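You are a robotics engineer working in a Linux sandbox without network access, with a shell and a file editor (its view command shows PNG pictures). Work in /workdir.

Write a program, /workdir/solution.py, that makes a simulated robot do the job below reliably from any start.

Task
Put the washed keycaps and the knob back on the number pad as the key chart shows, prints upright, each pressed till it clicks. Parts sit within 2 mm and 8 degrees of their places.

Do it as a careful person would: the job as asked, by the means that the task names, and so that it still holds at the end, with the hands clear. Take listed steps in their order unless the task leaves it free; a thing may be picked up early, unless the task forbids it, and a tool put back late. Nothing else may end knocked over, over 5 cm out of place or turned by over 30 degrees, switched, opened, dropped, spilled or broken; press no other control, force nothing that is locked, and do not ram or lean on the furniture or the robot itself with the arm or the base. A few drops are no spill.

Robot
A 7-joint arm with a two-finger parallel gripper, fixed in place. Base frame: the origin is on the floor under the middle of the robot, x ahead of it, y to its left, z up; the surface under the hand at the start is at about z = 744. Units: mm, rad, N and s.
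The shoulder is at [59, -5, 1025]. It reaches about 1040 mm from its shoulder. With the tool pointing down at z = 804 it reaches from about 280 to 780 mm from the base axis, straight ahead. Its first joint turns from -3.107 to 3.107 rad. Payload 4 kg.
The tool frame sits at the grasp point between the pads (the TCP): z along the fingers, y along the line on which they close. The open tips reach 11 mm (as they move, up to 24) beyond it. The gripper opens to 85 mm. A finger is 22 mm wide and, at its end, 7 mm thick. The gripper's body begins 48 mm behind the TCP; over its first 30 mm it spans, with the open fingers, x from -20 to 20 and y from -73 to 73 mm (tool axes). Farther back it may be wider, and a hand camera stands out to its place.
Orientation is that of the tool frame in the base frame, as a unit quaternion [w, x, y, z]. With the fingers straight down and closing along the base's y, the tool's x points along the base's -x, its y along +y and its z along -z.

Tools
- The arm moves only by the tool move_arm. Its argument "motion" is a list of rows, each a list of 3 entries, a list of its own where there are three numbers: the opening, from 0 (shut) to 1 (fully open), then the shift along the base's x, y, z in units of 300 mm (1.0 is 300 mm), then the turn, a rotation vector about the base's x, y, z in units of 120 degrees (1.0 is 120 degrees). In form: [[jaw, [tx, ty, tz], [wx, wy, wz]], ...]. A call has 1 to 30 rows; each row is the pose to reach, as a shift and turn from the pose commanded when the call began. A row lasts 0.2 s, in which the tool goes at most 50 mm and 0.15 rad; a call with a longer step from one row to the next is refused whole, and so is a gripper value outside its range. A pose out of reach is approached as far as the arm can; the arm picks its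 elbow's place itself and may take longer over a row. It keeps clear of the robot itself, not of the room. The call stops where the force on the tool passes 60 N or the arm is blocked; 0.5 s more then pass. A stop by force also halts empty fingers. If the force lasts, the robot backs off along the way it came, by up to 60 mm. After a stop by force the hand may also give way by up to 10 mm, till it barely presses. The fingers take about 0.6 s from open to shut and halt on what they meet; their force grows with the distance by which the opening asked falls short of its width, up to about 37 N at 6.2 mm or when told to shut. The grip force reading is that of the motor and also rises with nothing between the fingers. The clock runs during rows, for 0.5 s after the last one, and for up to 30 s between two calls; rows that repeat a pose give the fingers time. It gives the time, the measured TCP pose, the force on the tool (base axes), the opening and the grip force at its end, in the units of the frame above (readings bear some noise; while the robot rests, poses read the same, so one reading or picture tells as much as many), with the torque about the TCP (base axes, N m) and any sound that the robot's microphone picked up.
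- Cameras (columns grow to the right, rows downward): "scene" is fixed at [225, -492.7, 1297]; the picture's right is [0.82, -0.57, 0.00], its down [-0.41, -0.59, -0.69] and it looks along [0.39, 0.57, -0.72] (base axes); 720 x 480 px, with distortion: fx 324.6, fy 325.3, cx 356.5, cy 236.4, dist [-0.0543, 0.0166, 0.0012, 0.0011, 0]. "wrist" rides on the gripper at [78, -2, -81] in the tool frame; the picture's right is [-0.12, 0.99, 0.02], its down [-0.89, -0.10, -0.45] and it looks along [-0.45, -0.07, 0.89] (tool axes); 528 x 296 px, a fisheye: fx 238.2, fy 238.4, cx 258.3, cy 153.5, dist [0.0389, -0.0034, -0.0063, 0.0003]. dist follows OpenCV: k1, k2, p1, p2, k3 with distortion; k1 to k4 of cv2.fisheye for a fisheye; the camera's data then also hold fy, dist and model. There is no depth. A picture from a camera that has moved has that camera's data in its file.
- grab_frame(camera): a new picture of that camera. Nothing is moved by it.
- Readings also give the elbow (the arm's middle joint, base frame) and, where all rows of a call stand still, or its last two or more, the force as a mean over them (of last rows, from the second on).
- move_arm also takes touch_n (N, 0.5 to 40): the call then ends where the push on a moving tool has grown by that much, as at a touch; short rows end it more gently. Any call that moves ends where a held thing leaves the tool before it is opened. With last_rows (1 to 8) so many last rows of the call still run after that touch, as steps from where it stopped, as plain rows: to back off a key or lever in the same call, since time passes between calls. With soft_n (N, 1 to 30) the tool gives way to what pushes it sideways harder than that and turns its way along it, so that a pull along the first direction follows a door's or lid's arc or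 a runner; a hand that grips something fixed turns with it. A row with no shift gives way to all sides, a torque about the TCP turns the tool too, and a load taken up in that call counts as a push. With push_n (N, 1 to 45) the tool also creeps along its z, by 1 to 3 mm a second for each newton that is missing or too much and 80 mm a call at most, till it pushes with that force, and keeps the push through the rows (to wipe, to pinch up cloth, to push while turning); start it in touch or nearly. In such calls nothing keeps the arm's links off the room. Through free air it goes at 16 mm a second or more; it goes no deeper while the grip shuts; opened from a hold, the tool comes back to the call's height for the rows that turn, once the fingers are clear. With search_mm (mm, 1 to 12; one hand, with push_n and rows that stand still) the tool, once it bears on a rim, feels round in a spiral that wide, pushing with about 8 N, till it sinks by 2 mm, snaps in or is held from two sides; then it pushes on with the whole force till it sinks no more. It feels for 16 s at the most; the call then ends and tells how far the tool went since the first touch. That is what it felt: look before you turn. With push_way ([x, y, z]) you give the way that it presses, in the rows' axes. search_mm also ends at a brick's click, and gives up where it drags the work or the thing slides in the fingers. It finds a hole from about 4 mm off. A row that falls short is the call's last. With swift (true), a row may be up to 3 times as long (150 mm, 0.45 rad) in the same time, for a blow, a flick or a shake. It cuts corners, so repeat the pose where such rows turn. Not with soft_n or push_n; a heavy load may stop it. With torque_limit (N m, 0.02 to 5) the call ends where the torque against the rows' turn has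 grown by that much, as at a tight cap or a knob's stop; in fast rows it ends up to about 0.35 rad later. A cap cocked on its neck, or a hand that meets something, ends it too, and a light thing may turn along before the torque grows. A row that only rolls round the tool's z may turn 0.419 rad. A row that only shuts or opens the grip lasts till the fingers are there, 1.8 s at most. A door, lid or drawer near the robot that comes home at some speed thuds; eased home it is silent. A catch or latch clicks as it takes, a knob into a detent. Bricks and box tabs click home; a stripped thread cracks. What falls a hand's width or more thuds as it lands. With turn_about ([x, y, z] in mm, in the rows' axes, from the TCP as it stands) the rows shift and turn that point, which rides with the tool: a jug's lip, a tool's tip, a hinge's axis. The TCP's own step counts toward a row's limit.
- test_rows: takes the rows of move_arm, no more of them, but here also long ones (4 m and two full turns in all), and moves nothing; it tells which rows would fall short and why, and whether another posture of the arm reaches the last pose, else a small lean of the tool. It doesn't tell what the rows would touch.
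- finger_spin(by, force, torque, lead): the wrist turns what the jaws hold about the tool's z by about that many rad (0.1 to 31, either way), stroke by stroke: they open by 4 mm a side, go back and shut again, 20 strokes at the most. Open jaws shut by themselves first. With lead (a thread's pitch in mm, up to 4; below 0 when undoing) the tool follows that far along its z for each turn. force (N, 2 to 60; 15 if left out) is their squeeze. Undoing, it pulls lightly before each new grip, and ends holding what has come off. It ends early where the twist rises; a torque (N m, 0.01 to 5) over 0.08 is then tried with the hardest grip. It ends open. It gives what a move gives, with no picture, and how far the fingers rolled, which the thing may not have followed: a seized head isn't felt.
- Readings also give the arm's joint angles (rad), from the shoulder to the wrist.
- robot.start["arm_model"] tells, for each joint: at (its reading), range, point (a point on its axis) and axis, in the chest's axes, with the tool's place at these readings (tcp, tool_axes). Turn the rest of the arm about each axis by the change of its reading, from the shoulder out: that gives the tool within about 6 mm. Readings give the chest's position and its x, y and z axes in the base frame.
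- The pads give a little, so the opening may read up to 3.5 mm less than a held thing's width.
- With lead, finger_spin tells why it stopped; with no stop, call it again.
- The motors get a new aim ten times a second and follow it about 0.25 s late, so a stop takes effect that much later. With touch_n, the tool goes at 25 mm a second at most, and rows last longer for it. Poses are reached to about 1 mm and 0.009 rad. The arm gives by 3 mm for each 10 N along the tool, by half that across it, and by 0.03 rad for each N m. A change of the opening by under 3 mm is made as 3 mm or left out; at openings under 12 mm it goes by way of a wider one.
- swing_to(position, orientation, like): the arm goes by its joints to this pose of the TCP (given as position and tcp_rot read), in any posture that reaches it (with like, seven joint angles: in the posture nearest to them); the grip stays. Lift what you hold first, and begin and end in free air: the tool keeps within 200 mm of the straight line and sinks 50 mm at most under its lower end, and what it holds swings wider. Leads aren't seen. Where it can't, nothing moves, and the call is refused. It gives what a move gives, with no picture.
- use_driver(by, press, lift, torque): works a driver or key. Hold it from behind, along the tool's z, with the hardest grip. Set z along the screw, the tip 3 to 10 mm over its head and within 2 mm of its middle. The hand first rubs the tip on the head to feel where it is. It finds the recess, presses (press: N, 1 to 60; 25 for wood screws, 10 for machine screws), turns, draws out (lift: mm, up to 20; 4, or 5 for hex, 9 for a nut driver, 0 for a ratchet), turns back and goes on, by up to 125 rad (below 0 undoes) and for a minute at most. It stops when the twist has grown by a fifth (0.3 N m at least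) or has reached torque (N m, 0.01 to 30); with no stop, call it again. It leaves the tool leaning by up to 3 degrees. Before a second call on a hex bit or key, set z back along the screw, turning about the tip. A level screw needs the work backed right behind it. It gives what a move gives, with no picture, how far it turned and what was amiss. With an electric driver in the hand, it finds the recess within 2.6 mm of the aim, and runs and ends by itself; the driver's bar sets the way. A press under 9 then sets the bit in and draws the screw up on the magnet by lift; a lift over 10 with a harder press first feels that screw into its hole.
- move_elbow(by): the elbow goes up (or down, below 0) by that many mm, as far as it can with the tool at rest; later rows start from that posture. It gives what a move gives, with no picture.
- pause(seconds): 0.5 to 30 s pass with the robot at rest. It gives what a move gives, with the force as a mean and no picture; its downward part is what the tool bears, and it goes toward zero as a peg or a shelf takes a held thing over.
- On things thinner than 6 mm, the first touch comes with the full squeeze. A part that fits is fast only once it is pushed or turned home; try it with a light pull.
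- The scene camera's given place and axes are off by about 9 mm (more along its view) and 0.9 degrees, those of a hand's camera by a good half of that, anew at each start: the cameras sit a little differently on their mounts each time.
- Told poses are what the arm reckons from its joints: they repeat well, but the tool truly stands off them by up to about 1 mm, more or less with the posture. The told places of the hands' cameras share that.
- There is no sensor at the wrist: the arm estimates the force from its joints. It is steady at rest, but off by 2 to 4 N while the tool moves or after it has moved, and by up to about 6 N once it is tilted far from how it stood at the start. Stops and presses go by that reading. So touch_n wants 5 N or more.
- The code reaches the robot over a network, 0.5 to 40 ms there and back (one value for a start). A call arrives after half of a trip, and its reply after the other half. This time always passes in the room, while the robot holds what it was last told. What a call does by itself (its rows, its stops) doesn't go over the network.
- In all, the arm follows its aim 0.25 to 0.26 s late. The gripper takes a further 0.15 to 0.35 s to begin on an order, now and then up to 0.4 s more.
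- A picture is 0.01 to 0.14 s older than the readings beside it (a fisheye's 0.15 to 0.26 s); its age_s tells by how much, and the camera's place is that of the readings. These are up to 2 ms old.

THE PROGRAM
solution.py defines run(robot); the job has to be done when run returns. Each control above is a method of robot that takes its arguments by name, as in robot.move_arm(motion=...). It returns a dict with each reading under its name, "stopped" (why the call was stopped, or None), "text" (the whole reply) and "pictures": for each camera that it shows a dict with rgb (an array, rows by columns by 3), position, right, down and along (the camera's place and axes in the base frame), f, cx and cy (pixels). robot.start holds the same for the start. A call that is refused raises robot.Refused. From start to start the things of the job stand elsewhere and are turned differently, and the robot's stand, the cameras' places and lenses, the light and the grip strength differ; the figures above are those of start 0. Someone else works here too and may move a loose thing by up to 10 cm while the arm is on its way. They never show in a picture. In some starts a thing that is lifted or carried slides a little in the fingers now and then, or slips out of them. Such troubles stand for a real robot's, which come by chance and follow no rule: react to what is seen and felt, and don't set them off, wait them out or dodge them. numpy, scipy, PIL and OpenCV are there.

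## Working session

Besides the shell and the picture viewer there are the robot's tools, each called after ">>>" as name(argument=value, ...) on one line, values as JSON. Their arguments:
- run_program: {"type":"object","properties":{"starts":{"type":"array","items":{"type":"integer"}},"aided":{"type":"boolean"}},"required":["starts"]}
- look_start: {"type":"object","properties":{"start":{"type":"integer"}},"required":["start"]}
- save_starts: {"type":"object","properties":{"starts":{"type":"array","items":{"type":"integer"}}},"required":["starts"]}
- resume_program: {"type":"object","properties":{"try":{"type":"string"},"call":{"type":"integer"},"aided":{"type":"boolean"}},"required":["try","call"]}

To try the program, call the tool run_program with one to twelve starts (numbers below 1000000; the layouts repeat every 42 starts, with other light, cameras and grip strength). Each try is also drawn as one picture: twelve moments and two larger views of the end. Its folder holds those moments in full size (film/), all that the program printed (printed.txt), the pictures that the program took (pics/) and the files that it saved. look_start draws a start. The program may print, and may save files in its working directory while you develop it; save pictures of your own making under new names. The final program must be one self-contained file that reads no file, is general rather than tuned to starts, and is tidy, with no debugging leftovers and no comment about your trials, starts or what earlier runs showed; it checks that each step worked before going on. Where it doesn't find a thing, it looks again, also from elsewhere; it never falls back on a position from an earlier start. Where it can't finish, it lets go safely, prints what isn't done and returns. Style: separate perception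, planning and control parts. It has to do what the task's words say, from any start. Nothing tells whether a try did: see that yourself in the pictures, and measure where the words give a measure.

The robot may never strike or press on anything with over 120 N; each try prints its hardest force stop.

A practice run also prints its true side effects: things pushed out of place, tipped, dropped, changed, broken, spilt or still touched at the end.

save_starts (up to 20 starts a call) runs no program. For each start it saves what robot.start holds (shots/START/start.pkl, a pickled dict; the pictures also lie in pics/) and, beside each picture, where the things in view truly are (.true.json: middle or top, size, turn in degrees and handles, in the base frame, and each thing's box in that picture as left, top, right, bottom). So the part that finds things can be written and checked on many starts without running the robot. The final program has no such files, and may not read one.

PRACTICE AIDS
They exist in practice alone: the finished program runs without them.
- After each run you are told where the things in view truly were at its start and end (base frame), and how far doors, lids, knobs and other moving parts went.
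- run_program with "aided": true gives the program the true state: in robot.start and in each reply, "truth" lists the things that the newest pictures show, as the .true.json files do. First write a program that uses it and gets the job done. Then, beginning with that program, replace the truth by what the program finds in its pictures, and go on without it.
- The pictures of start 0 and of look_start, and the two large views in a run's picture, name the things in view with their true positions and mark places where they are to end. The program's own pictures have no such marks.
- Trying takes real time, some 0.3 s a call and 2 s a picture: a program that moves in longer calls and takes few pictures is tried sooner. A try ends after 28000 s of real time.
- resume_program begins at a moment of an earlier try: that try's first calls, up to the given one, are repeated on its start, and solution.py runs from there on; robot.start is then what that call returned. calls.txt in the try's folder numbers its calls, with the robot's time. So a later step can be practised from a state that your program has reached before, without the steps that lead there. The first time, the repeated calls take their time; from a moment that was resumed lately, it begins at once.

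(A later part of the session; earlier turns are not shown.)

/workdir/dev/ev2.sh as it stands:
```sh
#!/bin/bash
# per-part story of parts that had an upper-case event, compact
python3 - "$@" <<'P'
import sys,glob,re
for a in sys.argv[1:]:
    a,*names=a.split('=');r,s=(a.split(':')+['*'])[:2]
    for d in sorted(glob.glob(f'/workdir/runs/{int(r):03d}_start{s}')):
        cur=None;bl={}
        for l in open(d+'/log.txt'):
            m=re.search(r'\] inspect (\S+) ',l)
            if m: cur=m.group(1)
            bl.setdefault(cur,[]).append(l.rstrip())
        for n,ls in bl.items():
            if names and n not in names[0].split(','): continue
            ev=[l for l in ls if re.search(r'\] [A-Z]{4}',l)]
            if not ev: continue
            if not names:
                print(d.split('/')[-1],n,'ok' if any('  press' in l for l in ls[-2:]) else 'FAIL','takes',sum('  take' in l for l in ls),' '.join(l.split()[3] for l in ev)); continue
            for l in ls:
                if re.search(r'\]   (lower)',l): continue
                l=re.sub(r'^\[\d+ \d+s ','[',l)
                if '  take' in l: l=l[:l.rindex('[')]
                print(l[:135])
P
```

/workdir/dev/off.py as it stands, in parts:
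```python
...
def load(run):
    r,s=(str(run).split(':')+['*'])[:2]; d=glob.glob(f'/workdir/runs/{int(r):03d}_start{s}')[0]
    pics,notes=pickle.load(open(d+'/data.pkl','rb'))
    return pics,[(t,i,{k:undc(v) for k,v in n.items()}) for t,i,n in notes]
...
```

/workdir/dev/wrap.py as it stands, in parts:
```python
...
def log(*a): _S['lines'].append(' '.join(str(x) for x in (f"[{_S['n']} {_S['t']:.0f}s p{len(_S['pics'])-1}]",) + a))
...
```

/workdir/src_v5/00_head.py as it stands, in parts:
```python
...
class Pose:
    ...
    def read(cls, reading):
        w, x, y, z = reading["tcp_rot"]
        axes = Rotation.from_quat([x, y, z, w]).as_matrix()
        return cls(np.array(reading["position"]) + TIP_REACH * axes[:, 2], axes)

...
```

>>> run_program(starts=[150,151,153,155,157,158,160,163,165,168,169,170])

```text
start 150: the program ran to its end; ended at 754 s after 466 calls; force stops 0; side effects: none; picture: runs/019_start150/film.png
truly, at the start (base frame, mm): keycap middle [669.0, -203.0, 748.0], turned -18.0 degrees; keycap middle [690.0, 131.0, 748.0], turned 37.0 degrees; keycap middle [682.0, 220.0, 748.0], turned 15.0 degrees; keycap middle [763.0, 140.0, 748.0], turned -126.0 degrees; long keycap middle [638.0, -99.0, 748.0], turned 51.0 degrees; long keycap middle [789.0, -93.0, 748.0], turned 112.0 degrees; wide keycap middle [733.0, -114.0, 748.0], turned 10.0 degrees; keycap middle [703.0, 177.0, 748.0], turned 6.0 degrees; keycap middle [621.0, 229.0, 748.0], turned -109.0 degrees; keycap middle [774.0, 194.0, 748.0], turned -89.0 degrees; keycap middle [748.0, -163.0, 748.0], turned -61.0 degrees; keycap middle [671.0, -127.0, 748.0], turned -170.0 degrees; keycap middle [737.0, -59.0, 748.0], turned 129.0 degrees; keycap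 middle [809.0, -157.0, 748.0], turned 9.0 degrees; keycap middle [656.0, 121.0, 748.0], turned 80.0 degrees; keycap middle [800.0, -125.0, 748.0], turned 66.0 degrees
truly, at the end (base frame, mm): keycap middle [740.0, 49.0, 768.0], turned -86.0 degrees; keycap middle [741.0, 31.0, 768.0], turned -85.0 degrees; keycap middle [743.0, 13.0, 768.0], turned -85.0 degrees; keycap middle [744.0, -5.0, 768.0], turned -85.0 degrees; long keycap middle [717.0, -7.0, 768.0], turned -85.0 degrees; long keycap middle [681.0, -10.0, 768.0], turned -86.0 degrees; wide keycap middle [668.0, 35.0, 768.0], turned -85.0 degrees; keycap middle [671.0, 8.0, 768.0], turned -86.0 degrees; keycap middle [686.0, 45.0, 768.0], turned -85.0 degrees; keycap middle [687.0, 27.0, 768.0], turned -86.0 degrees; keycap middle [689.0, 9.0, 768.0], turned -85.0 degrees; keycap middle [704.0, 46.0, 768.0], turned -85.0 degrees; keycap middle [705.0, 28.0, 768.0], turned -86.0 degrees; keycap middle [707.0, 10.0, 768.0], turned -85.0 degrees; keycap middle [722.0, 48.0, 768.0], turned -86.0 degrees; keycap middle [723.0, 30.0, 768.0], turned -86.0 degrees
All keycaps and the knob have clicked home.
{'MISS': 1}

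start 151: the program ran to its end; ended at 681 s after 429 calls; force stops 0; side effects: none; picture: runs/019_start151/film.png
truly, at the start (base frame, mm): keycap middle [602.0, -58.0, 753.0], turned -69.0 degrees; keycap middle [560.0, -294.0, 753.0], turned -93.0 degrees; keycap middle [533.0, -66.0, 753.0], turned -128.0 degrees; keycap middle [672.0, -100.0, 753.0], turned -40.0 degrees; long keycap middle [609.0, -342.0, 753.0], turned -150.0 degrees; long keycap middle [555.0, -349.0, 753.0], turned -47.0 degrees; wide keycap middle [507.0, -295.0, 753.0], turned -30.0 degrees; keycap middle [680.0, -159.0, 753.0], turned -71.0 degrees; keycap middle [515.0, -404.0, 753.0], turned 103.0 degrees; keycap middle [600.0, -397.0, 753.0], turned 104.0 degrees; keycap middle [455.0, -427.0, 753.0], turned -40.0 degrees; keycap middle [585.0, -438.0, 753.0], turned 102.0 degrees; keycap middle [568.0, -11.0, 753.0], turned 73.0 degrees; keycap middle [549.0, -116.0, 753.0], turned 37.0 degrees; keycap middle [593.0, -134.0, 753.0], turned -83.0 degrees; keycap middle [480.0, -372.0, 753.0], turned -105.0 degrees
truly, at the end (base frame, mm): keycap middle [611.0, -199.0, 774.0], turned -103.0 degrees; keycap middle [607.0, -217.0, 774.0], turned -103.0 degrees; keycap middle [603.0, -235.0, 774.0], turned -103.0 degrees; keycap middle [599.0, -253.0, 774.0], turned -103.0 degrees; long keycap middle [572.0, -247.0, 774.0], turned -103.0 degrees; long keycap middle [536.0, -239.0, 774.0], turned -102.0 degrees; wide keycap middle [537.0, -192.0, 774.0], turned -103.0 degrees; keycap middle [531.0, -219.0, 774.0], turned -103.0 degrees; keycap middle [557.0, -187.0, 774.0], turned -103.0 degrees; keycap middle [553.0, -205.0, 774.0], turned -103.0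 degrees; keycap middle [549.0, -223.0, 774.0], turned -103.0 degrees; keycap middle [575.0, -191.0, 774.0], turned -103.0 degrees; keycap middle [571.0, -209.0, 774.0], turned -103.0 degrees; keycap middle [567.0, -227.0, 774.0], turned -103.0 degrees; keycap middle [593.0, -195.0, 774.0], turned -103.0 degrees; keycap middle [589.0, -213.0, 774.0], turned -103.0 degrees
All keycaps and the knob have clicked home.
{}

start 153: the program ran to its end; ended at 730 s after 442 calls; force stops 0; side effects: none; picture: runs/019_start153/film.png
truly, at the start (base frame, mm): keycap middle [480.0, -521.0, 747.0], turned -13.0 degrees; keycap middle [75.0, -687.0, 747.0], turned 43.0 degrees; keycap middle [505.0, -597.0, 747.0], turned 97.0 degrees; keycap middle [190.0, -578.0, 747.0], turned 138.0 degrees; long keycap middle [162.0, -517.0, 747.0], turned -70.0 degrees; long keycap middle [117.0, -586.0, 747.0], turned 138.0 degrees; wide keycap middle [187.0, -657.0, 747.0], turned -121.0 degrees; keycap middle [432.0, -627.0, 747.0], turned 57.0 degrees; keycap middle [417.0, -568.0, 747.0], turned -36.0 degrees; keycap middle [95.0, -531.0, 747.0], turned -39.0 degrees; keycap middle [533.0, -439.0, 747.0], turned 57.0 degrees; keycap middle [377.0, -495.0, 747.0], turned -53.0 degrees; keycap middle [355.0, -568.0, 747.0], turned -6.0 degrees; keycap middle [58.0, -533.0, 747.0], turned 85.0 degrees; keycap middle [405.0, -475.0, 747.0], turned -128.0 degrees; keycap middle [65.0, -635.0, 747.0], turned 178.0 degrees
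truly, at the end (base frame, mm): keycap middle [310.0, -596.0, 767.0], turned -168.0 degrees; keycap middle [292.0, -600.0, 767.0], turned -169.0 degrees; keycap middle [274.0, -604.0, 767.0], turned -168.0 degrees; keycap middle [256.0, -607.0, 767.0], turned -169.0 degrees; long keycap middle [251.0, -580.0, 767.0], turned -168.0 degrees; long keycap middle [244.0, -544.0, 767.0], turned -168.0 degrees; wide keycap middle [287.0, -526.0, 767.0], turned -169.0 degrees; keycap middle [260.0, -532.0, 767.0], turned -169.0 degrees; keycap middle [299.0, -542.0, 767.0], turned -168.0 degrees; keycap middle [281.0, -546.0, 767.0], turned -169.0 degrees; keycap middle [263.0, -550.0, 767.0], turned -170.0 degrees; keycap middle [303.0, -560.0, 767.0], turned -168.0 degrees; keycap middle [285.0, -564.0, 767.0], turned -169.0 degrees; keycap middle [267.0, -568.0, 767.0], turned -169.0 degrees; keycap middle [307.0, -578.0, 767.0], turned -168.0 degrees; keycap middle [289.0, -582.0, 767.0], turned -168.0 degrees
All keycaps and the knob have clicked home.
{'MISS': 1}

start 155: the program ran to its end; ended at 716 s after 451 calls; force stops 0; side effects: none; picture: runs/019_start155/film.png
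truly, at the start (base frame, mm): keycap middle [649.0, 78.0, 745.0], turned -69.0 degrees; keycap middle [531.0, -162.0, 745.0], turned -144.0 degrees; keycap middle [623.0, -105.0, 745.0], turned -41.0 degrees; keycap middle [586.0, 133.0, 745.0], turned 139.0 degrees; long keycap middle [550.0, -106.0, 745.0], turned -39.0 degrees; long keycap middle [671.0, -101.0, 745.0], turned -68.0 degrees; wide keycap middle [619.0, -150.0, 745.0], turned -110.0 degrees; keycap middle [541.0, 55.0, 745.0], turned -107.0 degrees; keycap middle [610.0, 92.0, 745.0], turned 70.0 degrees; keycap middle [532.0, -226.0, 745.0], turned -65.0 degrees; keycap middle [647.0, 194.0, 745.0], turned 96.0 degrees; keycap middle [603.0, -231.0, 745.0], turned -99.0 degrees; keycap middle [668.0, -147.0, 745.0], turned 69.0 degrees; keycap middle [679.0, -197.0, 745.0], turned 84.0 degrees; keycap middle [537.0, 106.0, 745.0], turned 49.0 degrees; keycap middle [675.0, 131.0, 745.0], turned 63.0 degrees
truly, at the end (base frame, mm): keycap middle [628.0, 14.0, 765.0], turned -87.0 degrees; keycap middle [629.0, -4.0, 765.0], turned -87.0 degrees; keycap middle [630.0, -22.0, 765.0], turned -87.0 degrees; keycap middle [631.0, -40.0, 765.0], turned -87.0 degrees; long keycap middle [604.0, -41.0, 765.0], turned -87.0 degrees; long keycap middle [568.0, -43.0, 765.0], turned -87.0 degrees; wide keycap middle [557.0, 1.0, 765.0], turned -87.0 degrees; keycap middle [559.0, -26.0, 765.0], turned -87.0 degrees; keycap middle [574.0, 11.0, 765.0], turned -87.0 degrees; keycap middle [575.0, -7.0, 765.0], turned -86.0 degrees; keycap middle [576.0, -25.0, 765.0], turned -87.0 degrees; keycap middle [592.0, 12.0, 765.0], turned -86.0 degrees; keycap middle [593.0, -6.0, 765.0], turned -87.0 degrees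; keycap middle [594.0, -24.0, 765.0], turned -87.0 degrees; keycap middle [610.0, 13.0, 765.0], turned -87.0 degrees; keycap middle [611.0, -5.0, 765.0], turned -87.0 degrees
All keycaps and the knob have clicked home.
{'NOGRIP': 3, 'SQUARE': 2}

start 157: the program ran to its end; ended at 840 s after 486 calls; force stops 0; side effects: none; picture: runs/019_start157/film.png
truly, at the start (base frame, mm): keycap middle [681.0, -38.0, 759.0], turned 67.0 degrees; keycap middle [628.0, 150.0, 759.0], turned -10.0 degrees; keycap middle [608.0, -105.0, 759.0], turned 135.0 degrees; keycap middle [559.0, 169.0, 759.0], turned 155.0 degrees; long keycap middle [615.0, -49.0, 759.0], turned -118.0 degrees; long keycap middle [736.0, -49.0, 759.0], turned 71.0 degrees; wide keycap middle [659.0, -124.0, 759.0], turned -46.0 degrees; keycap middle [740.0, -86.0, 759.0], turned 137.0 degrees; keycap middle [594.0, -179.0, 759.0], turned 36.0 degrees; keycap middle [706.0, 210.0, 759.0], turned -128.0 degrees; keycap middle [647.0, 182.0, 759.0], turned 167.0 degrees; keycap middle [759.0, -180.0, 759.0], turned 170.0 degrees; keycap middle [633.0, 270.0, 759.0], turned -53.0 degrees; keycap middle [666.0, -172.0, 759.0], turned 149.0 degrees; keycap middle [551.0, 217.0, 759.0], turned -86.0 degrees; keycap middle [709.0, 164.0, 759.0], turned 120.0 degrees
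truly, at the end (base frame, mm): keycap middle [685.0, 68.0, 780.0], turned -84.0 degrees; keycap middle [687.0, 50.0, 780.0], turned -83.0 degrees; keycap middle [689.0, 31.0, 780.0], turned -83.0 degrees; keycap middle [691.0, 13.0, 780.0], turned -83.0 degrees; long keycap middle [664.0, 10.0, 780.0], turned -83.0 degrees; long keycap middle [627.0, 5.0, 780.0], turned -83.0 degrees; wide keycap middle [612.0, 50.0, 780.0], turned -83.0 degrees; keycap middle [615.0, 23.0, 780.0], turned -83.0 degrees; keycap middle [629.0, 62.0, 780.0], turned -83.0 degrees; keycap middle [632.0, 43.0, 780.0], turned -83.0 degrees; keycap middle [634.0, 25.0, 780.0], turned -84.0 degrees; keycap middle [648.0, 64.0, 780.0], turned -83.0 degrees; keycap middle [650.0, 46.0, 780.0], turned -83.0 degrees; keycap middle [652.0, 27.0, 780.0], turned -83.0 degrees; keycap middle [666.0, 66.0, 780.0], turned -83.0 degrees; keycap middle [669.0, 48.0, 780.0], turned -84.0 degrees
All keycaps and the knob have clicked home.
{'STOPPED': 1, 'LOST': 1, 'MISSET': 1}

start 158: the program ran to its end; ended at 700 s after 450 calls; force stops 0; side effects: none; picture: runs/019_start158/film.png
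truly, at the start (base frame, mm): keycap middle [723.0, 63.0, 744.0], turned -39.0 degrees; keycap middle [655.0, 99.0, 744.0], turned 31.0 degrees; keycap middle [653.0, 65.0, 744.0], turned 106.0 degrees; keycap middle [671.0, -304.0, 744.0], turned -180.0 degrees; long keycap middle [654.0, -250.0, 744.0], turned -25.0 degrees; long keycap middle [710.0, -196.0, 744.0], turned 79.0 degrees; wide keycap middle [578.0, -192.0, 744.0], turned -129.0 degrees; keycap middle [613.0, 41.0, 744.0], turned -66.0 degrees; keycap middle [733.0, 25.0, 744.0], turned -87.0 degrees; keycap middle [744.0, -233.0, 744.0], turned 100.0 degrees; keycap middle [583.0, -323.0, 744.0], turned -89.0 degrees; keycap middle [646.0, 24.0, 744.0], turned -93.0 degrees; keycap middle [613.0, 111.0, 744.0], turned 18.0 degrees; keycap middle [747.0, -286.0, 744.0], turned 62.0 degrees; keycap middle [655.0, -175.0, 744.0], turned 122.0 degrees; keycap middle [576.0, -239.0, 744.0], turned 75.0 degrees
truly, at the end (base frame, mm): keycap middle [688.0, -67.0, 764.0], turned -91.0 degrees; keycap middle [687.0, -85.0, 764.0], turned -91.0 degrees; keycap middle [687.0, -103.0, 764.0], turned -90.0 degrees; keycap middle [687.0, -121.0, 764.0], turned -91.0 degrees; long keycap middle [660.0, -121.0, 764.0], turned -91.0 degrees; long keycap middle [624.0, -121.0, 764.0], turned -91.0 degrees; wide keycap middle [615.0, -75.0, 764.0], turned -91.0 degrees; keycap middle [615.0, -102.0, 764.0], turned -91.0 degrees; keycap middle [634.0, -67.0, 764.0], turned -91.0 degrees; keycap middle [633.0, -85.0, 764.0], turned -91.0 degrees; keycap middle [633.0, -103.0, 764.0], turned -90.0 degrees; keycap middle [652.0, -67.0, 764.0], turned -91.0 degrees; keycap middle [651.0, -85.0, 764.0], turned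 -91.0 degrees; keycap middle [651.0, -103.0, 764.0], turned -91.0 degrees; keycap middle [670.0, -67.0, 764.0], turned -91.0 degrees; keycap middle [669.0, -85.0, 764.0], turned -91.0 degrees
All keycaps and the knob have clicked home.
{}

start 160: the program ran to its end; ended at 740 s after 444 calls; force stops 0; side effects: none; picture: runs/019_start160/film.png
truly, at the start (base frame, mm): keycap middle [672.0, 202.0, 756.0], turned -91.0 degrees; keycap middle [707.0, -320.0, 756.0], turned -52.0 degrees; keycap middle [713.0, -276.0, 756.0], turned 162.0 degrees; keycap middle [699.0, -29.0, 756.0], turned 164.0 degrees; long keycap middle [589.0, -198.0, 756.0], turned -5.0 degrees; long keycap middle [728.0, -227.0, 756.0], turned 170.0 degrees; wide keycap middle [637.0, -273.0, 756.0], turned -54.0 degrees; keycap middle [618.0, 28.0, 756.0], turned -7.0 degrees; keycap middle [560.0, -261.0, 756.0], turned -68.0 degrees; keycap middle [636.0, 75.0, 756.0], turned -127.0 degrees; keycap middle [649.0, -333.0, 756.0], turned 118.0 degrees; keycap middle [709.0, 114.0, 756.0], turned 161.0 degrees; keycap middle [719.0, 33.0, 756.0], turned 158.0 degrees; keycap middle [645.0, -198.0, 756.0], turned -11.0 degrees; keycap middle [766.0, -6.0, 756.0], turned -98.0 degrees; keycap middle [571.0, -327.0, 756.0], turned 168.0 degrees
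truly, at the end (base frame, mm): keycap middle [712.0, -86.0, 777.0], turned -99.0 degrees; keycap middle [709.0, -104.0, 777.0], turned -99.0 degrees; keycap middle [706.0, -123.0, 777.0], turned -99.0 degrees; keycap middle [703.0, -141.0, 777.0], turned -99.0 degrees; long keycap middle [675.0, -137.0, 777.0], turned -99.0 degrees; long keycap middle [638.0, -131.0, 777.0], turned -99.0 degrees; wide keycap middle [636.0, -83.0, 777.0], turned -99.0 degrees; keycap middle [631.0, -111.0, 777.0], turned -99.0 degrees; keycap middle [656.0, -77.0, 777.0], turned -100.0 degrees; keycap middle [653.0, -95.0, 777.0], turned -100.0 degrees; keycap middle [650.0, -114.0, 777.0], turned -100.0 degrees; keycap middle [675.0, -80.0, 777.0], turned -99.0 degrees; keycap middle [671.0, -98.0, 777.0], turned -100.0 degrees; keycap middle [668.0, -117.0, 777.0], turned -99.0 degrees; keycap middle [693.0, -83.0, 777.0], turned -100.0 degrees; keycap middle [690.0, -101.0, 777.0], turned -99.0 degrees
All keycaps and the knob have clicked home.
{'STOPPED': 1, 'LOST': 1}

start 163: the program ran to its end; ended at 719 s after 441 calls; force stops 0; side effects: none; picture: runs/019_start163/film.png
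truly, at the start (base frame, mm): keycap middle [647.0, -318.0, 759.0], turned -30.0 degrees; keycap middle [658.0, -273.0, 759.0], turned -21.0 degrees; keycap middle [647.0, 28.0, 759.0], turned 49.0 degrees; keycap middle [779.0, -283.0, 759.0], turned 119.0 degrees; long keycap middle [639.0, -205.0, 759.0], turned -156.0 degrees; long keycap middle [702.0, -265.0, 759.0], turned -73.0 degrees; wide keycap middle [804.0, -217.0, 759.0], turned 163.0 degrees; keycap middle [646.0, 72.0, 759.0], turned 157.0 degrees; keycap middle [719.0, -33.0, 759.0], turned 42.0 degrees; keycap middle [775.0, -28.0, 759.0], turned 35.0 degrees; keycap middle [695.0, -328.0, 759.0], turned 44.0 degrees; keycap middle [703.0, -216.0, 759.0], turned 98.0 degrees; keycap middle [630.0, -22.0, 759.0], turned 78.0 degrees; keycap middle [710.0, 95.0, 759.0], turned 18.0 degrees; keycap middle [809.0, 29.0, 759.0], turned 23.0 degrees; keycap middle [787.0, -327.0, 759.0], turned 166.0 degrees
truly, at the end (base frame, mm): keycap middle [747.0, -98.0, 780.0], turned -91.0 degrees; keycap middle [747.0, -116.0, 780.0], turned -91.0 degrees; keycap middle [746.0, -135.0, 780.0], turned -91.0 degrees; keycap middle [746.0, -153.0, 780.0], turned -91.0 degrees; long keycap middle [718.0, -153.0, 780.0], turned -91.0 degrees; long keycap middle [681.0, -153.0, 780.0], turned -91.0 degrees; wide keycap middle [672.0, -106.0, 780.0], turned -90.0 degrees; keycap middle [672.0, -134.0, 780.0], turned -90.0 degrees; keycap middle [691.0, -97.0, 780.0], turned -91.0 degrees; keycap middle [691.0, -116.0, 780.0], turned -90.0 degrees; keycap middle [691.0, -134.0, 780.0], turned -91.0 degrees; keycap middle [710.0, -97.0, 780.0], turned -90.0 degrees; keycap middle [709.0, -116.0, 780.0], turned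 -92.0 degrees; keycap middle [709.0, -134.0, 780.0], turned -91.0 degrees; keycap middle [728.0, -97.0, 780.0], turned -91.0 degrees; keycap middle [728.0, -116.0, 780.0], turned -91.0 degrees
Stopped: the arm can't get to the work
Not on the pad: knob
{'SQUARE': 1, 'STOPPED': 4, 'GIVEUP': 1}

start 165: the program ran to its end; ended at 832 s after 494 calls; force stops 0; side effects: none; picture: runs/019_start165/film.png
truly, at the start (base frame, mm): keycap middle [642.0, 205.0, 751.0], turned -118.0 degrees; keycap middle [584.0, 142.0, 751.0], turned 143.0 degrees; keycap middle [801.0, -135.0, 751.0], turned 78.0 degrees; keycap middle [665.0, 153.0, 751.0], turned -60.0 degrees; long keycap middle [634.0, -85.0, 751.0], turned -27.0 degrees; long keycap middle [715.0, -115.0, 751.0], turned 112.0 degrees; wide keycap middle [786.0, -70.0, 751.0], turned 94.0 degrees; keycap middle [571.0, 284.0, 751.0], turned 37.0 degrees; keycap middle [726.0, 185.0, 751.0], turned 38.0 degrees; keycap middle [656.0, -118.0, 751.0], turned 172.0 degrees; keycap middle [682.0, -75.0, 751.0], turned 76.0 degrees; keycap middle [755.0, 140.0, 751.0], turned 127.0 degrees; keycap middle [701.0, -164.0, 751.0], turned -120.0 degrees; keycap middle [758.0, -116.0, 751.0], turned 113.0 degrees; keycap middle [659.0, -195.0, 751.0], turned -82.0 degrees; keycap middle [634.0, 252.0, 751.0], turned -92.0 degrees
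truly, at the end (base frame, mm): keycap middle [708.0, 71.0, 771.0], turned -81.0 degrees; keycap middle [711.0, 53.0, 771.0], turned -81.0 degrees; keycap middle [714.0, 34.0, 771.0], turned -81.0 degrees; keycap middle [717.0, 16.0, 771.0], turned -81.0 degrees; long keycap middle [689.0, 12.0, 771.0], turned -81.0 degrees; long keycap middle [652.0, 6.0, 771.0], turned -81.0 degrees; wide keycap middle [636.0, 51.0, 771.0], turned -81.0 degrees; keycap middle [640.0, 23.0, 771.0], turned -81.0 degrees; keycap middle [653.0, 63.0, 771.0], turned -81.0 degrees; keycap middle [656.0, 44.0, 771.0], turned -81.0 degrees; keycap middle [658.0, 26.0, 771.0], turned -80.0 degrees; keycap middle [671.0, 66.0, 771.0], turned -81.0 degrees; keycap middle [674.0, 47.0, 771.0], turned -80.0 degrees; keycap middle [677.0, 29.0, 771.0], turned -81.0 degrees; keycap middle [690.0, 69.0, 771.0], turned -81.0 degrees; keycap middle [693.0, 50.0, 771.0], turned -81.0 degrees
All keycaps and the knob have clicked home.
{'STOPPED': 2, 'LOST': 2, 'MISSET': 2}

start 168: the program ran to its end; ended at 824 s after 519 calls; force stops 0; side effects: none; picture: runs/019_start168/film.png
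truly, at the start (base frame, mm): keycap middle [710.0, -282.0, 755.0], turned -46.0 degrees; keycap middle [804.0, -301.0, 755.0], turned -101.0 degrees; keycap middle [640.0, -13.0, 755.0], turned 55.0 degrees; keycap middle [715.0, -180.0, 755.0], turned -122.0 degrees; long keycap middle [762.0, -177.0, 755.0], turned 113.0 degrees; long keycap middle [638.0, -170.0, 755.0], turned -121.0 degrees; wide keycap middle [730.0, -246.0, 755.0], turned 168.0 degrees; keycap middle [696.0, 75.0, 755.0], turned -76.0 degrees; keycap middle [774.0, -5.0, 755.0], turned -145.0 degrees; keycap middle [706.0, 129.0, 755.0], turned 36.0 degrees; keycap middle [797.0, -214.0, 755.0], turned 28.0 degrees; keycap middle [695.0, 28.0, 755.0], turned 90.0 degrees; keycap middle [784.0, 47.0, 755.0], turned -141.0 degrees; keycap middle [651.0, -306.0, 755.0], turned 180.0 degrees; keycap middle [599.0, 119.0, 755.0], turned -74.0 degrees; keycap middle [632.0, 86.0, 755.0], turned -41.0 degrees
truly, at the end (base frame, mm): keycap middle [734.0, -58.0, 775.0], turned -86.0 degrees; keycap middle [735.0, -76.0, 775.0], turned -87.0 degrees; keycap middle [737.0, -94.0, 775.0], turned -86.0 degrees; keycap middle [738.0, -112.0, 775.0], turned -86.0 degrees; long keycap middle [711.0, -114.0, 775.0], turned -86.0 degrees; long keycap middle [674.0, -116.0, 775.0], turned -86.0 degrees; wide keycap middle [662.0, -71.0, 775.0], turned -86.0 degrees; keycap middle [664.0, -99.0, 775.0], turned -86.0 degrees; keycap middle [680.0, -61.0, 775.0], turned -86.0 degrees; keycap middle [681.0, -79.0, 775.0], turned -87.0 degrees; keycap middle [682.0, -97.0, 775.0], turned -87.0 degrees; keycap middle [698.0, -60.0, 775.0], turned -86.0 degrees; keycap middle [699.0, -78.0, 775.0], turned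 -86.0 degrees; keycap middle [700.0, -96.0, 775.0], turned -86.0 degrees; keycap middle [716.0, -59.0, 775.0], turned -86.0 degrees; keycap middle [717.0, -77.0, 775.0], turned -86.0 degrees
All keycaps and the knob have clicked home.
{'STOPPED': 2, 'LOST': 2, 'MISSET': 2, 'NOGRIP': 2}

start 169: the program ran to its end; ended at 750 s after 448 calls; force stops 0; side effects: none; picture: runs/019_start169/film.png
truly, at the start (base frame, mm): keycap middle [546.0, -28.0, 744.0], turned 98.0 degrees; keycap middle [715.0, 232.0, 744.0], turned 64.0 degrees; keycap middle [645.0, 227.0, 744.0], turned -132.0 degrees; keycap middle [682.0, 195.0, 744.0], turned 94.0 degrees; long keycap middle [577.0, 31.0, 744.0], turned 12.0 degrees; long keycap middle [641.0, -58.0, 744.0], turned -163.0 degrees; wide keycap middle [709.0, -13.0, 744.0], turned -17.0 degrees; keycap middle [789.0, 246.0, 744.0], turned -101.0 degrees; keycap middle [658.0, 327.0, 744.0], turned 167.0 degrees; keycap middle [671.0, -143.0, 744.0], turned 24.0 degrees; keycap middle [711.0, 320.0, 744.0], turned 124.0 degrees; keycap middle [626.0, 278.0, 744.0], turned -144.0 degrees; keycap middle [614.0, -88.0, 744.0], turned 167.0 degrees; keycap middle [622.0, -12.0, 744.0], turned -58.0 degrees; keycap middle [541.0, -73.0, 744.0], turned 170.0 degrees; keycap middle [752.0, 175.0, 744.0], turned 41.0 degrees
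truly, at the end (base frame, mm): keycap middle [704.0, 119.0, 764.0], turned -105.0 degrees; keycap middle [699.0, 101.0, 764.0], turned -105.0 degrees; keycap middle [694.0, 83.0, 764.0], turned -105.0 degrees; keycap middle [689.0, 65.0, 764.0], turned -105.0 degrees; long keycap middle [662.0, 72.0, 764.0], turned -105.0 degrees; long keycap middle [627.0, 82.0, 764.0], turned -105.0 degrees; wide keycap middle [630.0, 129.0, 764.0], turned -105.0 degrees; keycap middle [622.0, 102.0, 764.0], turned -105.0 degrees; keycap middle [650.0, 133.0, 764.0], turned -105.0 degrees; keycap middle [645.0, 115.0, 764.0], turned -105.0 degrees; keycap middle [640.0, 98.0, 764.0], turned -105.0 degrees; keycap middle [668.0, 129.0, 764.0], turned -105.0 degrees; keycap middle [663.0, 111.0, 764.0], turned -105.0 degrees; keycap middle [658.0, 93.0, 764.0], turned -105.0 degrees; keycap middle [686.0, 124.0, 764.0], turned -106.0 degrees; keycap middle [681.0, 106.0, 764.0], turned -105.0 degrees
All keycaps and the knob have clicked home.
{'NOGRIP': 1}

start 170: the program ran to its end; ended at 697 s after 440 calls; force stops 0; side effects: none; picture: runs/019_start170/film.png
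truly, at the start (base frame, mm): keycap middle [721.0, -294.0, 757.0], turned -20.0 degrees; keycap middle [720.0, 58.0, 757.0], turned -7.0 degrees; keycap middle [622.0, -302.0, 757.0], turned 32.0 degrees; keycap middle [566.0, -233.0, 757.0], turned -17.0 degrees; long keycap middle [564.0, -166.0, 757.0], turned -65.0 degrees; long keycap middle [711.0, -182.0, 757.0], turned -91.0 degrees; wide keycap middle [653.0, -254.0, 757.0], turned -150.0 degrees; keycap middle [546.0, -274.0, 757.0], turned 105.0 degrees; keycap middle [601.0, 33.0, 757.0], turned 127.0 degrees; keycap middle [717.0, -233.0, 757.0], turned 74.0 degrees; keycap middle [722.0, 139.0, 757.0], turned -47.0 degrees; keycap middle [683.0, 14.0, 757.0], turned 18.0 degrees; keycap middle [789.0, 38.0, 757.0], turned -51.0 degrees; keycap middle [649.0, 85.0, 757.0], turned -38.0 degrees; keycap middle [648.0, 178.0, 757.0], turned -146.0 degrees; keycap middle [773.0, 7.0, 757.0], turned -115.0 degrees
truly, at the end (base frame, mm): keycap middle [702.0, -63.0, 778.0], turned -101.0 degrees; keycap middle [698.0, -81.0, 778.0], turned -101.0 degrees; keycap middle [695.0, -99.0, 778.0], turned -101.0 degrees; keycap middle [691.0, -118.0, 778.0], turned -101.0 degrees; long keycap middle [664.0, -112.0, 778.0], turned -101.0 degrees; long keycap middle [627.0, -105.0, 778.0], turned -101.0 degrees; wide keycap middle [628.0, -58.0, 778.0], turned -102.0 degrees; keycap middle [622.0, -85.0, 778.0], turned -101.0 degrees; keycap middle [648.0, -52.0, 778.0], turned -102.0 degrees; keycap middle [644.0, -70.0, 778.0], turned -102.0 degrees; keycap middle [640.0, -88.0, 778.0], turned -102.0 degrees; keycap middle [666.0, -56.0, 778.0], turned -102.0 degrees; keycap middle [662.0, -74.0, 778.0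], turned -102.0 degrees; keycap middle [658.0, -92.0, 778.0], turned -102.0 degrees; keycap middle [684.0, -60.0, 778.0], turned -102.0 degrees; keycap middle [680.0, -78.0, 778.0], turned -101.0 degrees
All keycaps and the knob have clicked home.
{'SQUARE': 1}
```

```bash
cd /workdir && export OMP_NUM_THREADS=1; head -5 runs/019_start163/log.txt | cut -c1-200; tail -12 runs/019_start163/log.txt | cut -c1-420; echo; f(){ dev/ev2.sh $1 | grep -v -E "  set |  again|resting|elbow" | cut -c1-135; }; dev/ev2.sh 19 | grep -v SQUARE; grep -B3 -A1 NOGRIP runs/019_start155/log.txt | cut -c1-150
```

```text
[3 5s p0] rough Pad(origin=array([ 710.6, -118.6,  744. ]), yaw=-1.5821693280916171, scale=np.float64(1.036244641995078)) [-0.206, 0.925, 0.049, 0.902, -0.044, 1.314, -1.585]
[23 31s p10] calib 11 [ 709.5 -125.1  754.1] -90.76 0.976 [-2.1 -1.8  1.8] [-0.3  0.1  0.1] res 0.93 0.37
[37 54s p17] survey 18 lacks [] vague [] unsure []
[40 62s p17] touch -0.5564266155178075 [-2.7 -1.6  5.2]
[40 62s p17] calib 11 [ 709.5 -125.1  753.6] -90.77 0.976 [-2.1 -2.   2.3] [-0.3  0.1  0.1] res 0.93 0.38
[420 680s p59]   press 3 0.1 29.0 [ 1.9 -1.1 30.9] after -1.1
[423 684s p60] inspect knob knob m0.04 i0.00 moved [0.4 0.2 0. ] -16 lead 1.0  
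[424 687s p60]   take [  1.   0. -10.] lean 8 roll -13 0.7 [0.133, 1.243, -0.009, 0.497, 0.04, 1.265, -0.232]
[426 689s p60]   gap 19.2 19.2 27.1
[428 696s p60]   lower 1 [-0.1 -0.  -0.5] [-2.2 -0.   2.4] 19.2
[432 702s p61]   set knob 0.94
[433 703s p61] STOPPED None ['out of reach, approached as far as the arm can: row 3 (row 3: joint 4 at its end (1 is at the shoulder); short by 5.0 mm and 0.0 rad)'] [-0.216, 1.408, -0.291, 0.035, 0.29, 1.695, 1.761]
[434 705s p61] STOPPED None ['out of reach, approached as far as the arm can: row 3 (row 3: joint 4 at its end (1 is at the shoulder); short by 14.0 mm and 0.0 rad)'] [-0.216, 1.374, -0.209, 0.028, 0.206, 1.728, 1.765]
[437 712s p61] STOPPED None ['out of reach, approached as far as the arm can: row 11 (row 11: joint 4 at its end (1 is at the shoulder); short by 6.0 mm and 0.0 rad)'] [-0.211, 1.405, -0.003, 0.028, 0.003, 1.707, 1.765]
[438 714s p61] STOPPED None ['out of reach, approached as far as the arm can: row 3 (row 3: joint 4 at its end (1 is at the shoulder); short by 14.0 mm and 0.0 rad)'] [-0.208, 1.367, 0.12, 0.03, -0.115, 1.737, 1.766]
[440 719s p61] GIVEUP the arm can't get to the work
[441 720s p61] cpu 26

019_start150 Enter ok takes 2 MISS
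019_start153 None FAIL takes 0 MISS
019_start155 8 ok takes 3 NOGRIP
019_start157 - ok takes 4 STOPPED LOST MISSET
019_start160 9 ok takes 2 STOPPED LOST
019_start163 knob FAIL takes 1 STOPPED STOPPED STOPPED STOPPED GIVEUP
019_start165 Enter ok takes 2 STOPPED LOST MISSET
019_start165 2 ok takes 4 STOPPED LOST MISSET
019_start168 6 ok takes 2 STOPPED LOST MISSET
019_start168 7 ok takes 6 NOGRIP STOPPED LOST MISSET
019_start168 8 ok takes 3 NOGRIP
019_start169 3 ok takes 3 NOGRIP
[277 446s p45] inspect 8 8 m0.05 i2.77 moved [0.1 0.  0. ] 0 lead 1.0  
[278 448s p45]   take [ 0.   0.  -2.4] lean 0 roll 94 0.26 [-0.237, 0.799, -0.386, 1.484, 0.344, 0.925, 1.375]
[280 451s p45]   gap 14.5 10.2 0.0
[281 452s p45] NOGRIP 8 [-0.  -0.3  0.3]
[284 457s p46] inspect 8 8 m0.04 i2.94 moved [-1.  -0.7  0. ] 0 lead 1.0  
--
[311 498s p49] inspect 9 9 m0.03 i3.14 moved [ 0.2 -0.   0. ] 0 lead 1.0  
[312 501s p49]   take [ 0.   0.  -2.4] lean 0 roll 96 0.26 [-0.271, 0.805, -0.386, 1.475, 0.344, 0.93, 1.421]
[314 504s p49]   gap 14.5 10.2 0.1
[315 505s p49] NOGRIP 9 [ 0.2 -0.1 -0.4]
[318 509s p50] inspect 9 9 m0.04 i2.91 moved [-0.7 -0.8  0. ] -1 lead 1.0  
--
[404 643s p59] inspect 3 3 m0.04 i3.00 moved [ 0.5 -0.3  0. ] 0 lead 1.0  
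[405 645s p59]   take [ 0.   0.  -2.4] lean 0 roll 96 0.26 [-0.246, 0.794, -0.34, 1.48, 0.305, 0.916, 1.447]
[407 647s p59]   gap 14.5 9.9 0.1
[408 648s p59] NOGRIP 3 [-0.1  0.1 -0.1]
[411 653s p60] inspect 3 3 m0.04 i2.81 moved [-1.9 -1.   0. ] 0 lead 1.0  
```

```bash
cd /workdir && grep -h -B4 "LOST" runs/019_*/log.txt | grep -v STOPPED | cut -c1-110
```

```text
[45 72s p19] inspect - - m0.03 i2.03 moved [-0.  0.  0.] 0 lead 1.83  
[46 74s p19]   take [ 0.   0.  -6.5] lean 0 roll -44 0.61 [0.527, 0.794, 0.346, 1.545, -0.326, 0.862, -0.504]
[48 77s p19]   gap 16.3 16.3 27.1
[50 82s p19] LOST - 13.1 [-31.9  -1.4  50.3]
--
[301 514s p48] inspect 9 9 m0.03 i3.16 moved [-0.3  0.   0. ] 0 lead 1.0  
[302 516s p48]   take [ 0.   0.  -2.4] lean 0 roll -88 0.22 [-0.04, 0.932, 0.337, 1.101, -0.295, 1.15, -1.365]
[304 519s p48]   gap 15.1 14.5 21.7
[306 521s p48] LOST 9 10.7 [ 9.6 19.1 43.4]
--
[81 136s p23] inspect Enter Enter m0.05 i0.95 moved [-0.1  0.   0. ] 0 lead 0.71  
[82 139s p23]   take [ 0.   0.  -6.6] lean 0 roll -148 0.64 [0.087, 1.161, 0.771, 0.885, -0.724, 1.309, -2.251
[84 142s p23]   gap 16.4 16.3 17.3
[86 144s p23] LOST Enter 12.0 [148.4  11.5  28.2]
--
[398 667s p65] inspect 2 2 m0.03 i2.76 moved [-0.3 -0.   0. ] 0 lead 2.08  
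[399 670s p65]   take [ 0.   0.  -7.6] lean 0 roll -87 0.7 [0.056, 0.991, 0.536, 1.201, -0.504, 1.08, -1.189]
[401 673s p65]   gap 16.7 17.3 17.3
[403 679s p65] LOST 2 13.2 [-9.8  1.  48.9]
--
[172 286s p33] inspect 6 6 m0.02 i3.10 moved [ 0.2 -0.3  0. ] 0 lead 2.29  
[173 289s p33]   take [-3.   0.  -6.3] lean 0 roll 27 0.61 [-0.497, 1.098, -0.049, 0.833, 0.044, 1.211, 0.454]
[175 291s p33]   gap 15.9 15.7 18.7
[177 294s p33] LOST 6 12.0 [194.4 -53.9  29.2]
--
[306 493s p56] inspect 7 7 m0.02 i3.43 moved [ 2.1 -0.2  0. ] 0 lead 1.0  
[307 495s p56]   take [ 0.   0.  -2.4] lean 0 roll 9 0.26 [-0.042, 0.984, 0.134, 0.969, -0.117, 1.196, 0.218]
[309 497s p56]   gap 14.7 13.7 20.9
[311 500s p56] LOST 7 10.9 [-28.9  14.4  44.8]
```

```bash
cd /workdir && cat > dev/eg.py <<'E'
import re,glob,sys,numpy as np
rows=[]
for d in [d for r in sys.argv[1:] for d in sorted(glob.glob(f'runs/{int(r):03d}_*'))]:
    L=open(d+'/log.txt').read().split('\n')
    pr=[(float(m.group(1)),float(m.group(2))) for l in L if (m:=re.search(r'press \S+ (\S+) .* after (\S+)',l))]
    sc=[float(re.search(r'\] (\S+) (\S+) \[',l.split('calib')[1]).group(2)) for l in L if 'calib' in l][-1]
    eg=[]
    for i,l in enumerate(L):
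        if re.search(r'take \[ *0\. +0\. +-[23]\.\d\] lean 0',l) and 'gap' in L[i+1]:
            w,g,f=map(float,L[i+1].split()[-3:]); lo=next((x for x in L[i+2:i+5] if 'lower' in x or 'LOST' in x or 'NOGRIP' in x),'')
            z=re.search(r'lower \S+ \[(.*?)\]',lo)
            eg.append(f"{g-w:.1f}/{z.group(1).split()[2] if z else lo.split()[3] if lo else ''}")
    rows.append((np.mean(pr,0)[1],f"{d[6:]} sc {sc:.2f} before {np.mean(pr,0)[0]:.2f} after {np.mean(pr,0)[1]:.2f}±{np.std(pr,0)[1]:.2f} "+' '.join(eg)))
for _,r in sorted(rows): print(r)
E
python3 dev/eg.py 14 19; export OMP_NUM_THREADS=1; ls shots | wc -l; ls shots/0 shots/0/pics; python3 - <<'E'
import json
t=json.load(open('/workdir/shots/0/pics/000_scene.true.json')) if __import__('os').path.exists('/workdir/shots/0/pics/000_scene.true.json') else None
print(str(t)[:300])
E
```

```text
19_start168 sc 0.95 before -0.84 after -1.95±0.13 -4.3/NOGRIP -1.0/LOST -0.7/-1.1 -4.3/NOGRIP -0.7/-0.9 -0.7/-0.8 -1.0/-0.9 -0.7/-0.7 -0.7/-0.7
19_start155 sc 0.94 before -0.77 after -1.83±0.35 -0.4/-0.5 -4.3/NOGRIP -0.4/-0.7 -4.3/NOGRIP -1.1/-0.8 -0.4/-0.9 -0.4/-0.6 -4.6/NOGRIP -1.1/-0.6
19_start169 sc 0.98 before -0.44 after -1.55±0.10 -0.7/-0.5 -0.3/0. -0.7/-0.8 -0.7/-1.3 -0.7/-0.6 -4.2/NOGRIP -0.7/-0.5
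14_start98 sc 0.93 before -0.36 after -1.54±0.13 -0.9/-0.9 -0.9/-0.9 -0.9/-0.5 -0.9/-0.8 -0.4/-0. -0.9/-0.3
19_start157 sc 0.98 before -0.36 after -1.51±0.12 -0.6/-0.4 -0.6/-0.7 -0.6/-0.4 -0.6/-0.7 -0.6/-0.6 -0.6/-0.5
14_start96 sc 0.95 before -0.40 after -1.49±0.10 -0.8/-1. -0.8/-1. -0.8/-0.9 -0.4/0.3 -0.8/-1. -0.8/-0.8
19_start165 sc 0.98 before -0.22 after -1.41±0.07 -0.7/-0.4 -0.2/0. -0.7/-0.6 -0.7/-0.2 -0.7/-0.6 -0.7/-0.8
14_start97 sc 0.94 before -0.35 after -1.39±0.07 -0.5/0.1 -1.0/-0.8 -0.5/0.1 -0.5/-0. -0.5/-1.1 -1.0/-0.9
14_start105 sc 0.95 before -0.18 after -1.32±0.12 -0.7/-0.7 -0.3/-0.1 -0.7/-1. -0.7/-1.2 -0.3/-0.5 -0.3/-0.4
19_start160 sc 0.99 before -0.16 after -1.32±0.10 -0.3/-0.4 -0.6/-0.5 -0.6/LOST -0.3/-0.1 -0.3/-0.5 -0.6/-0.7
14_start103 sc 0.98 before -0.13 after -1.30±0.12 -0.7/-0.9 -0.7/-1.2 -0.7/-0.7 -0.7/-0.8 -0.4/0.1 -0.7/-0.8
14_start100 sc 0.94 before -0.14 after -1.27±0.17 -0.7/-0.3 -0.7/0.1 -0.7/-0.3 -0.7/-0.4 -1.0/-0.8 -0.7/-0.2
19_start151 sc 0.97 before -0.17 after -1.27±0.09 -0.4/-0.5 -0.4/-0.2 -0.4/-0.5 -0.4/-0.3 -0.9/-0.9 -0.4/-0.5
19_start170 sc 0.97 before -0.12 after -1.27±0.12 -0.6/-0.1 0.0/-0.3 -0.6/0.2 -0.6/-0.1 0.0/0.5 0.0/0.2
19_start150 sc 0.95 before -0.04 after -1.21±0.09 -0.7/-0.4 -0.7/-0.1 -0.7/-0.1 -0.7/-0.2 -0.2/0. -0.7/-0.5
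14_start101 sc 0.93 before -0.10 after -1.18±0.11 -0.2/0. -0.2/-0.1 -0.2/0.3 -0.2/0.4 -0.2/-0.1 -0.2/0.2
14_start104 sc 0.95 before -0.09 after -1.18±0.15 -0.3/0.1 -0.6/-0.1 -0.3/0.2 -0.6/-0.5 -0.6/-0.3 -0.6/-0.2
14_start107 sc 0.93 before -0.03 after -1.17±0.12 -0.3/0. -0.3/-0.3 -0.3/-0.2 -0.3/0. -0.3/0. -0.3/-0.1
14_start99 sc 0.97 before -0.01 after -1.13±0.15 -0.8/-1. -0.4/-0.5 -0.4/-0.4 -0.4/0.1 -0.4/-0.3 -0.4/-0.3
19_start158 sc 0.95 before -0.01 after -1.13±0.11 -0.6/-0.3 -0.2/0.4 -0.2/0. -0.6/-0.2 -0.6/-0.5 -0.6/-0.7
19_start153 sc 0.97 before 0.08 after -1.11±0.16 -0.4/-0.2 -0.4/0. 0.0/0.1 0.0/0.3 -0.4/-0.4 -0.4/-0.3
14_start102 sc 0.97 before 0.09 after -1.06±0.16 -0.5/-1.9 -0.5/-0.5 -0.5/-0.4 -0.5/-0.7 -0.9/-0.8 -0.5/0.2
19_start163 sc 0.98 before 0.11 after -1.02±0.10 -0.6/-0.6 -0.6/-0.3 -0.6/-0.3 -0.1/-0.2 -0.1/-0.3 -0.6/-0.4
14_start106 sc 0.99 before 0.08 after -1.02±0.13 -0.2/-0. -0.2/-0.2 -0.2/-0. -0.2/-0.1 -0.7/-0.4 -0.2/-0.
46
shots/0:
pics
start.pkl

shots/0/pics:
000_scene.json
000_scene.png
000_scene.true.json
000_wrist.json
000_wrist.png
000_wrist.true.json
{'time_s': 0.0, 'things': [{'name': 'keycap', 'centre': [710.0, -282.0, 755.0], 'size': [17.0, 17.0, 10.0], 'yaw': -46.0, 'tilt': 0, 'foot_top_z': [750.0, 760.0], 'box': [481, 254, 490, 264]}, {'name': 'keycap', 'centre': [804.0, -301.0, 755.0], 'size': [17.0, 17.0, 10.0], 'yaw': -101.0, 'tilt': 0, 
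```

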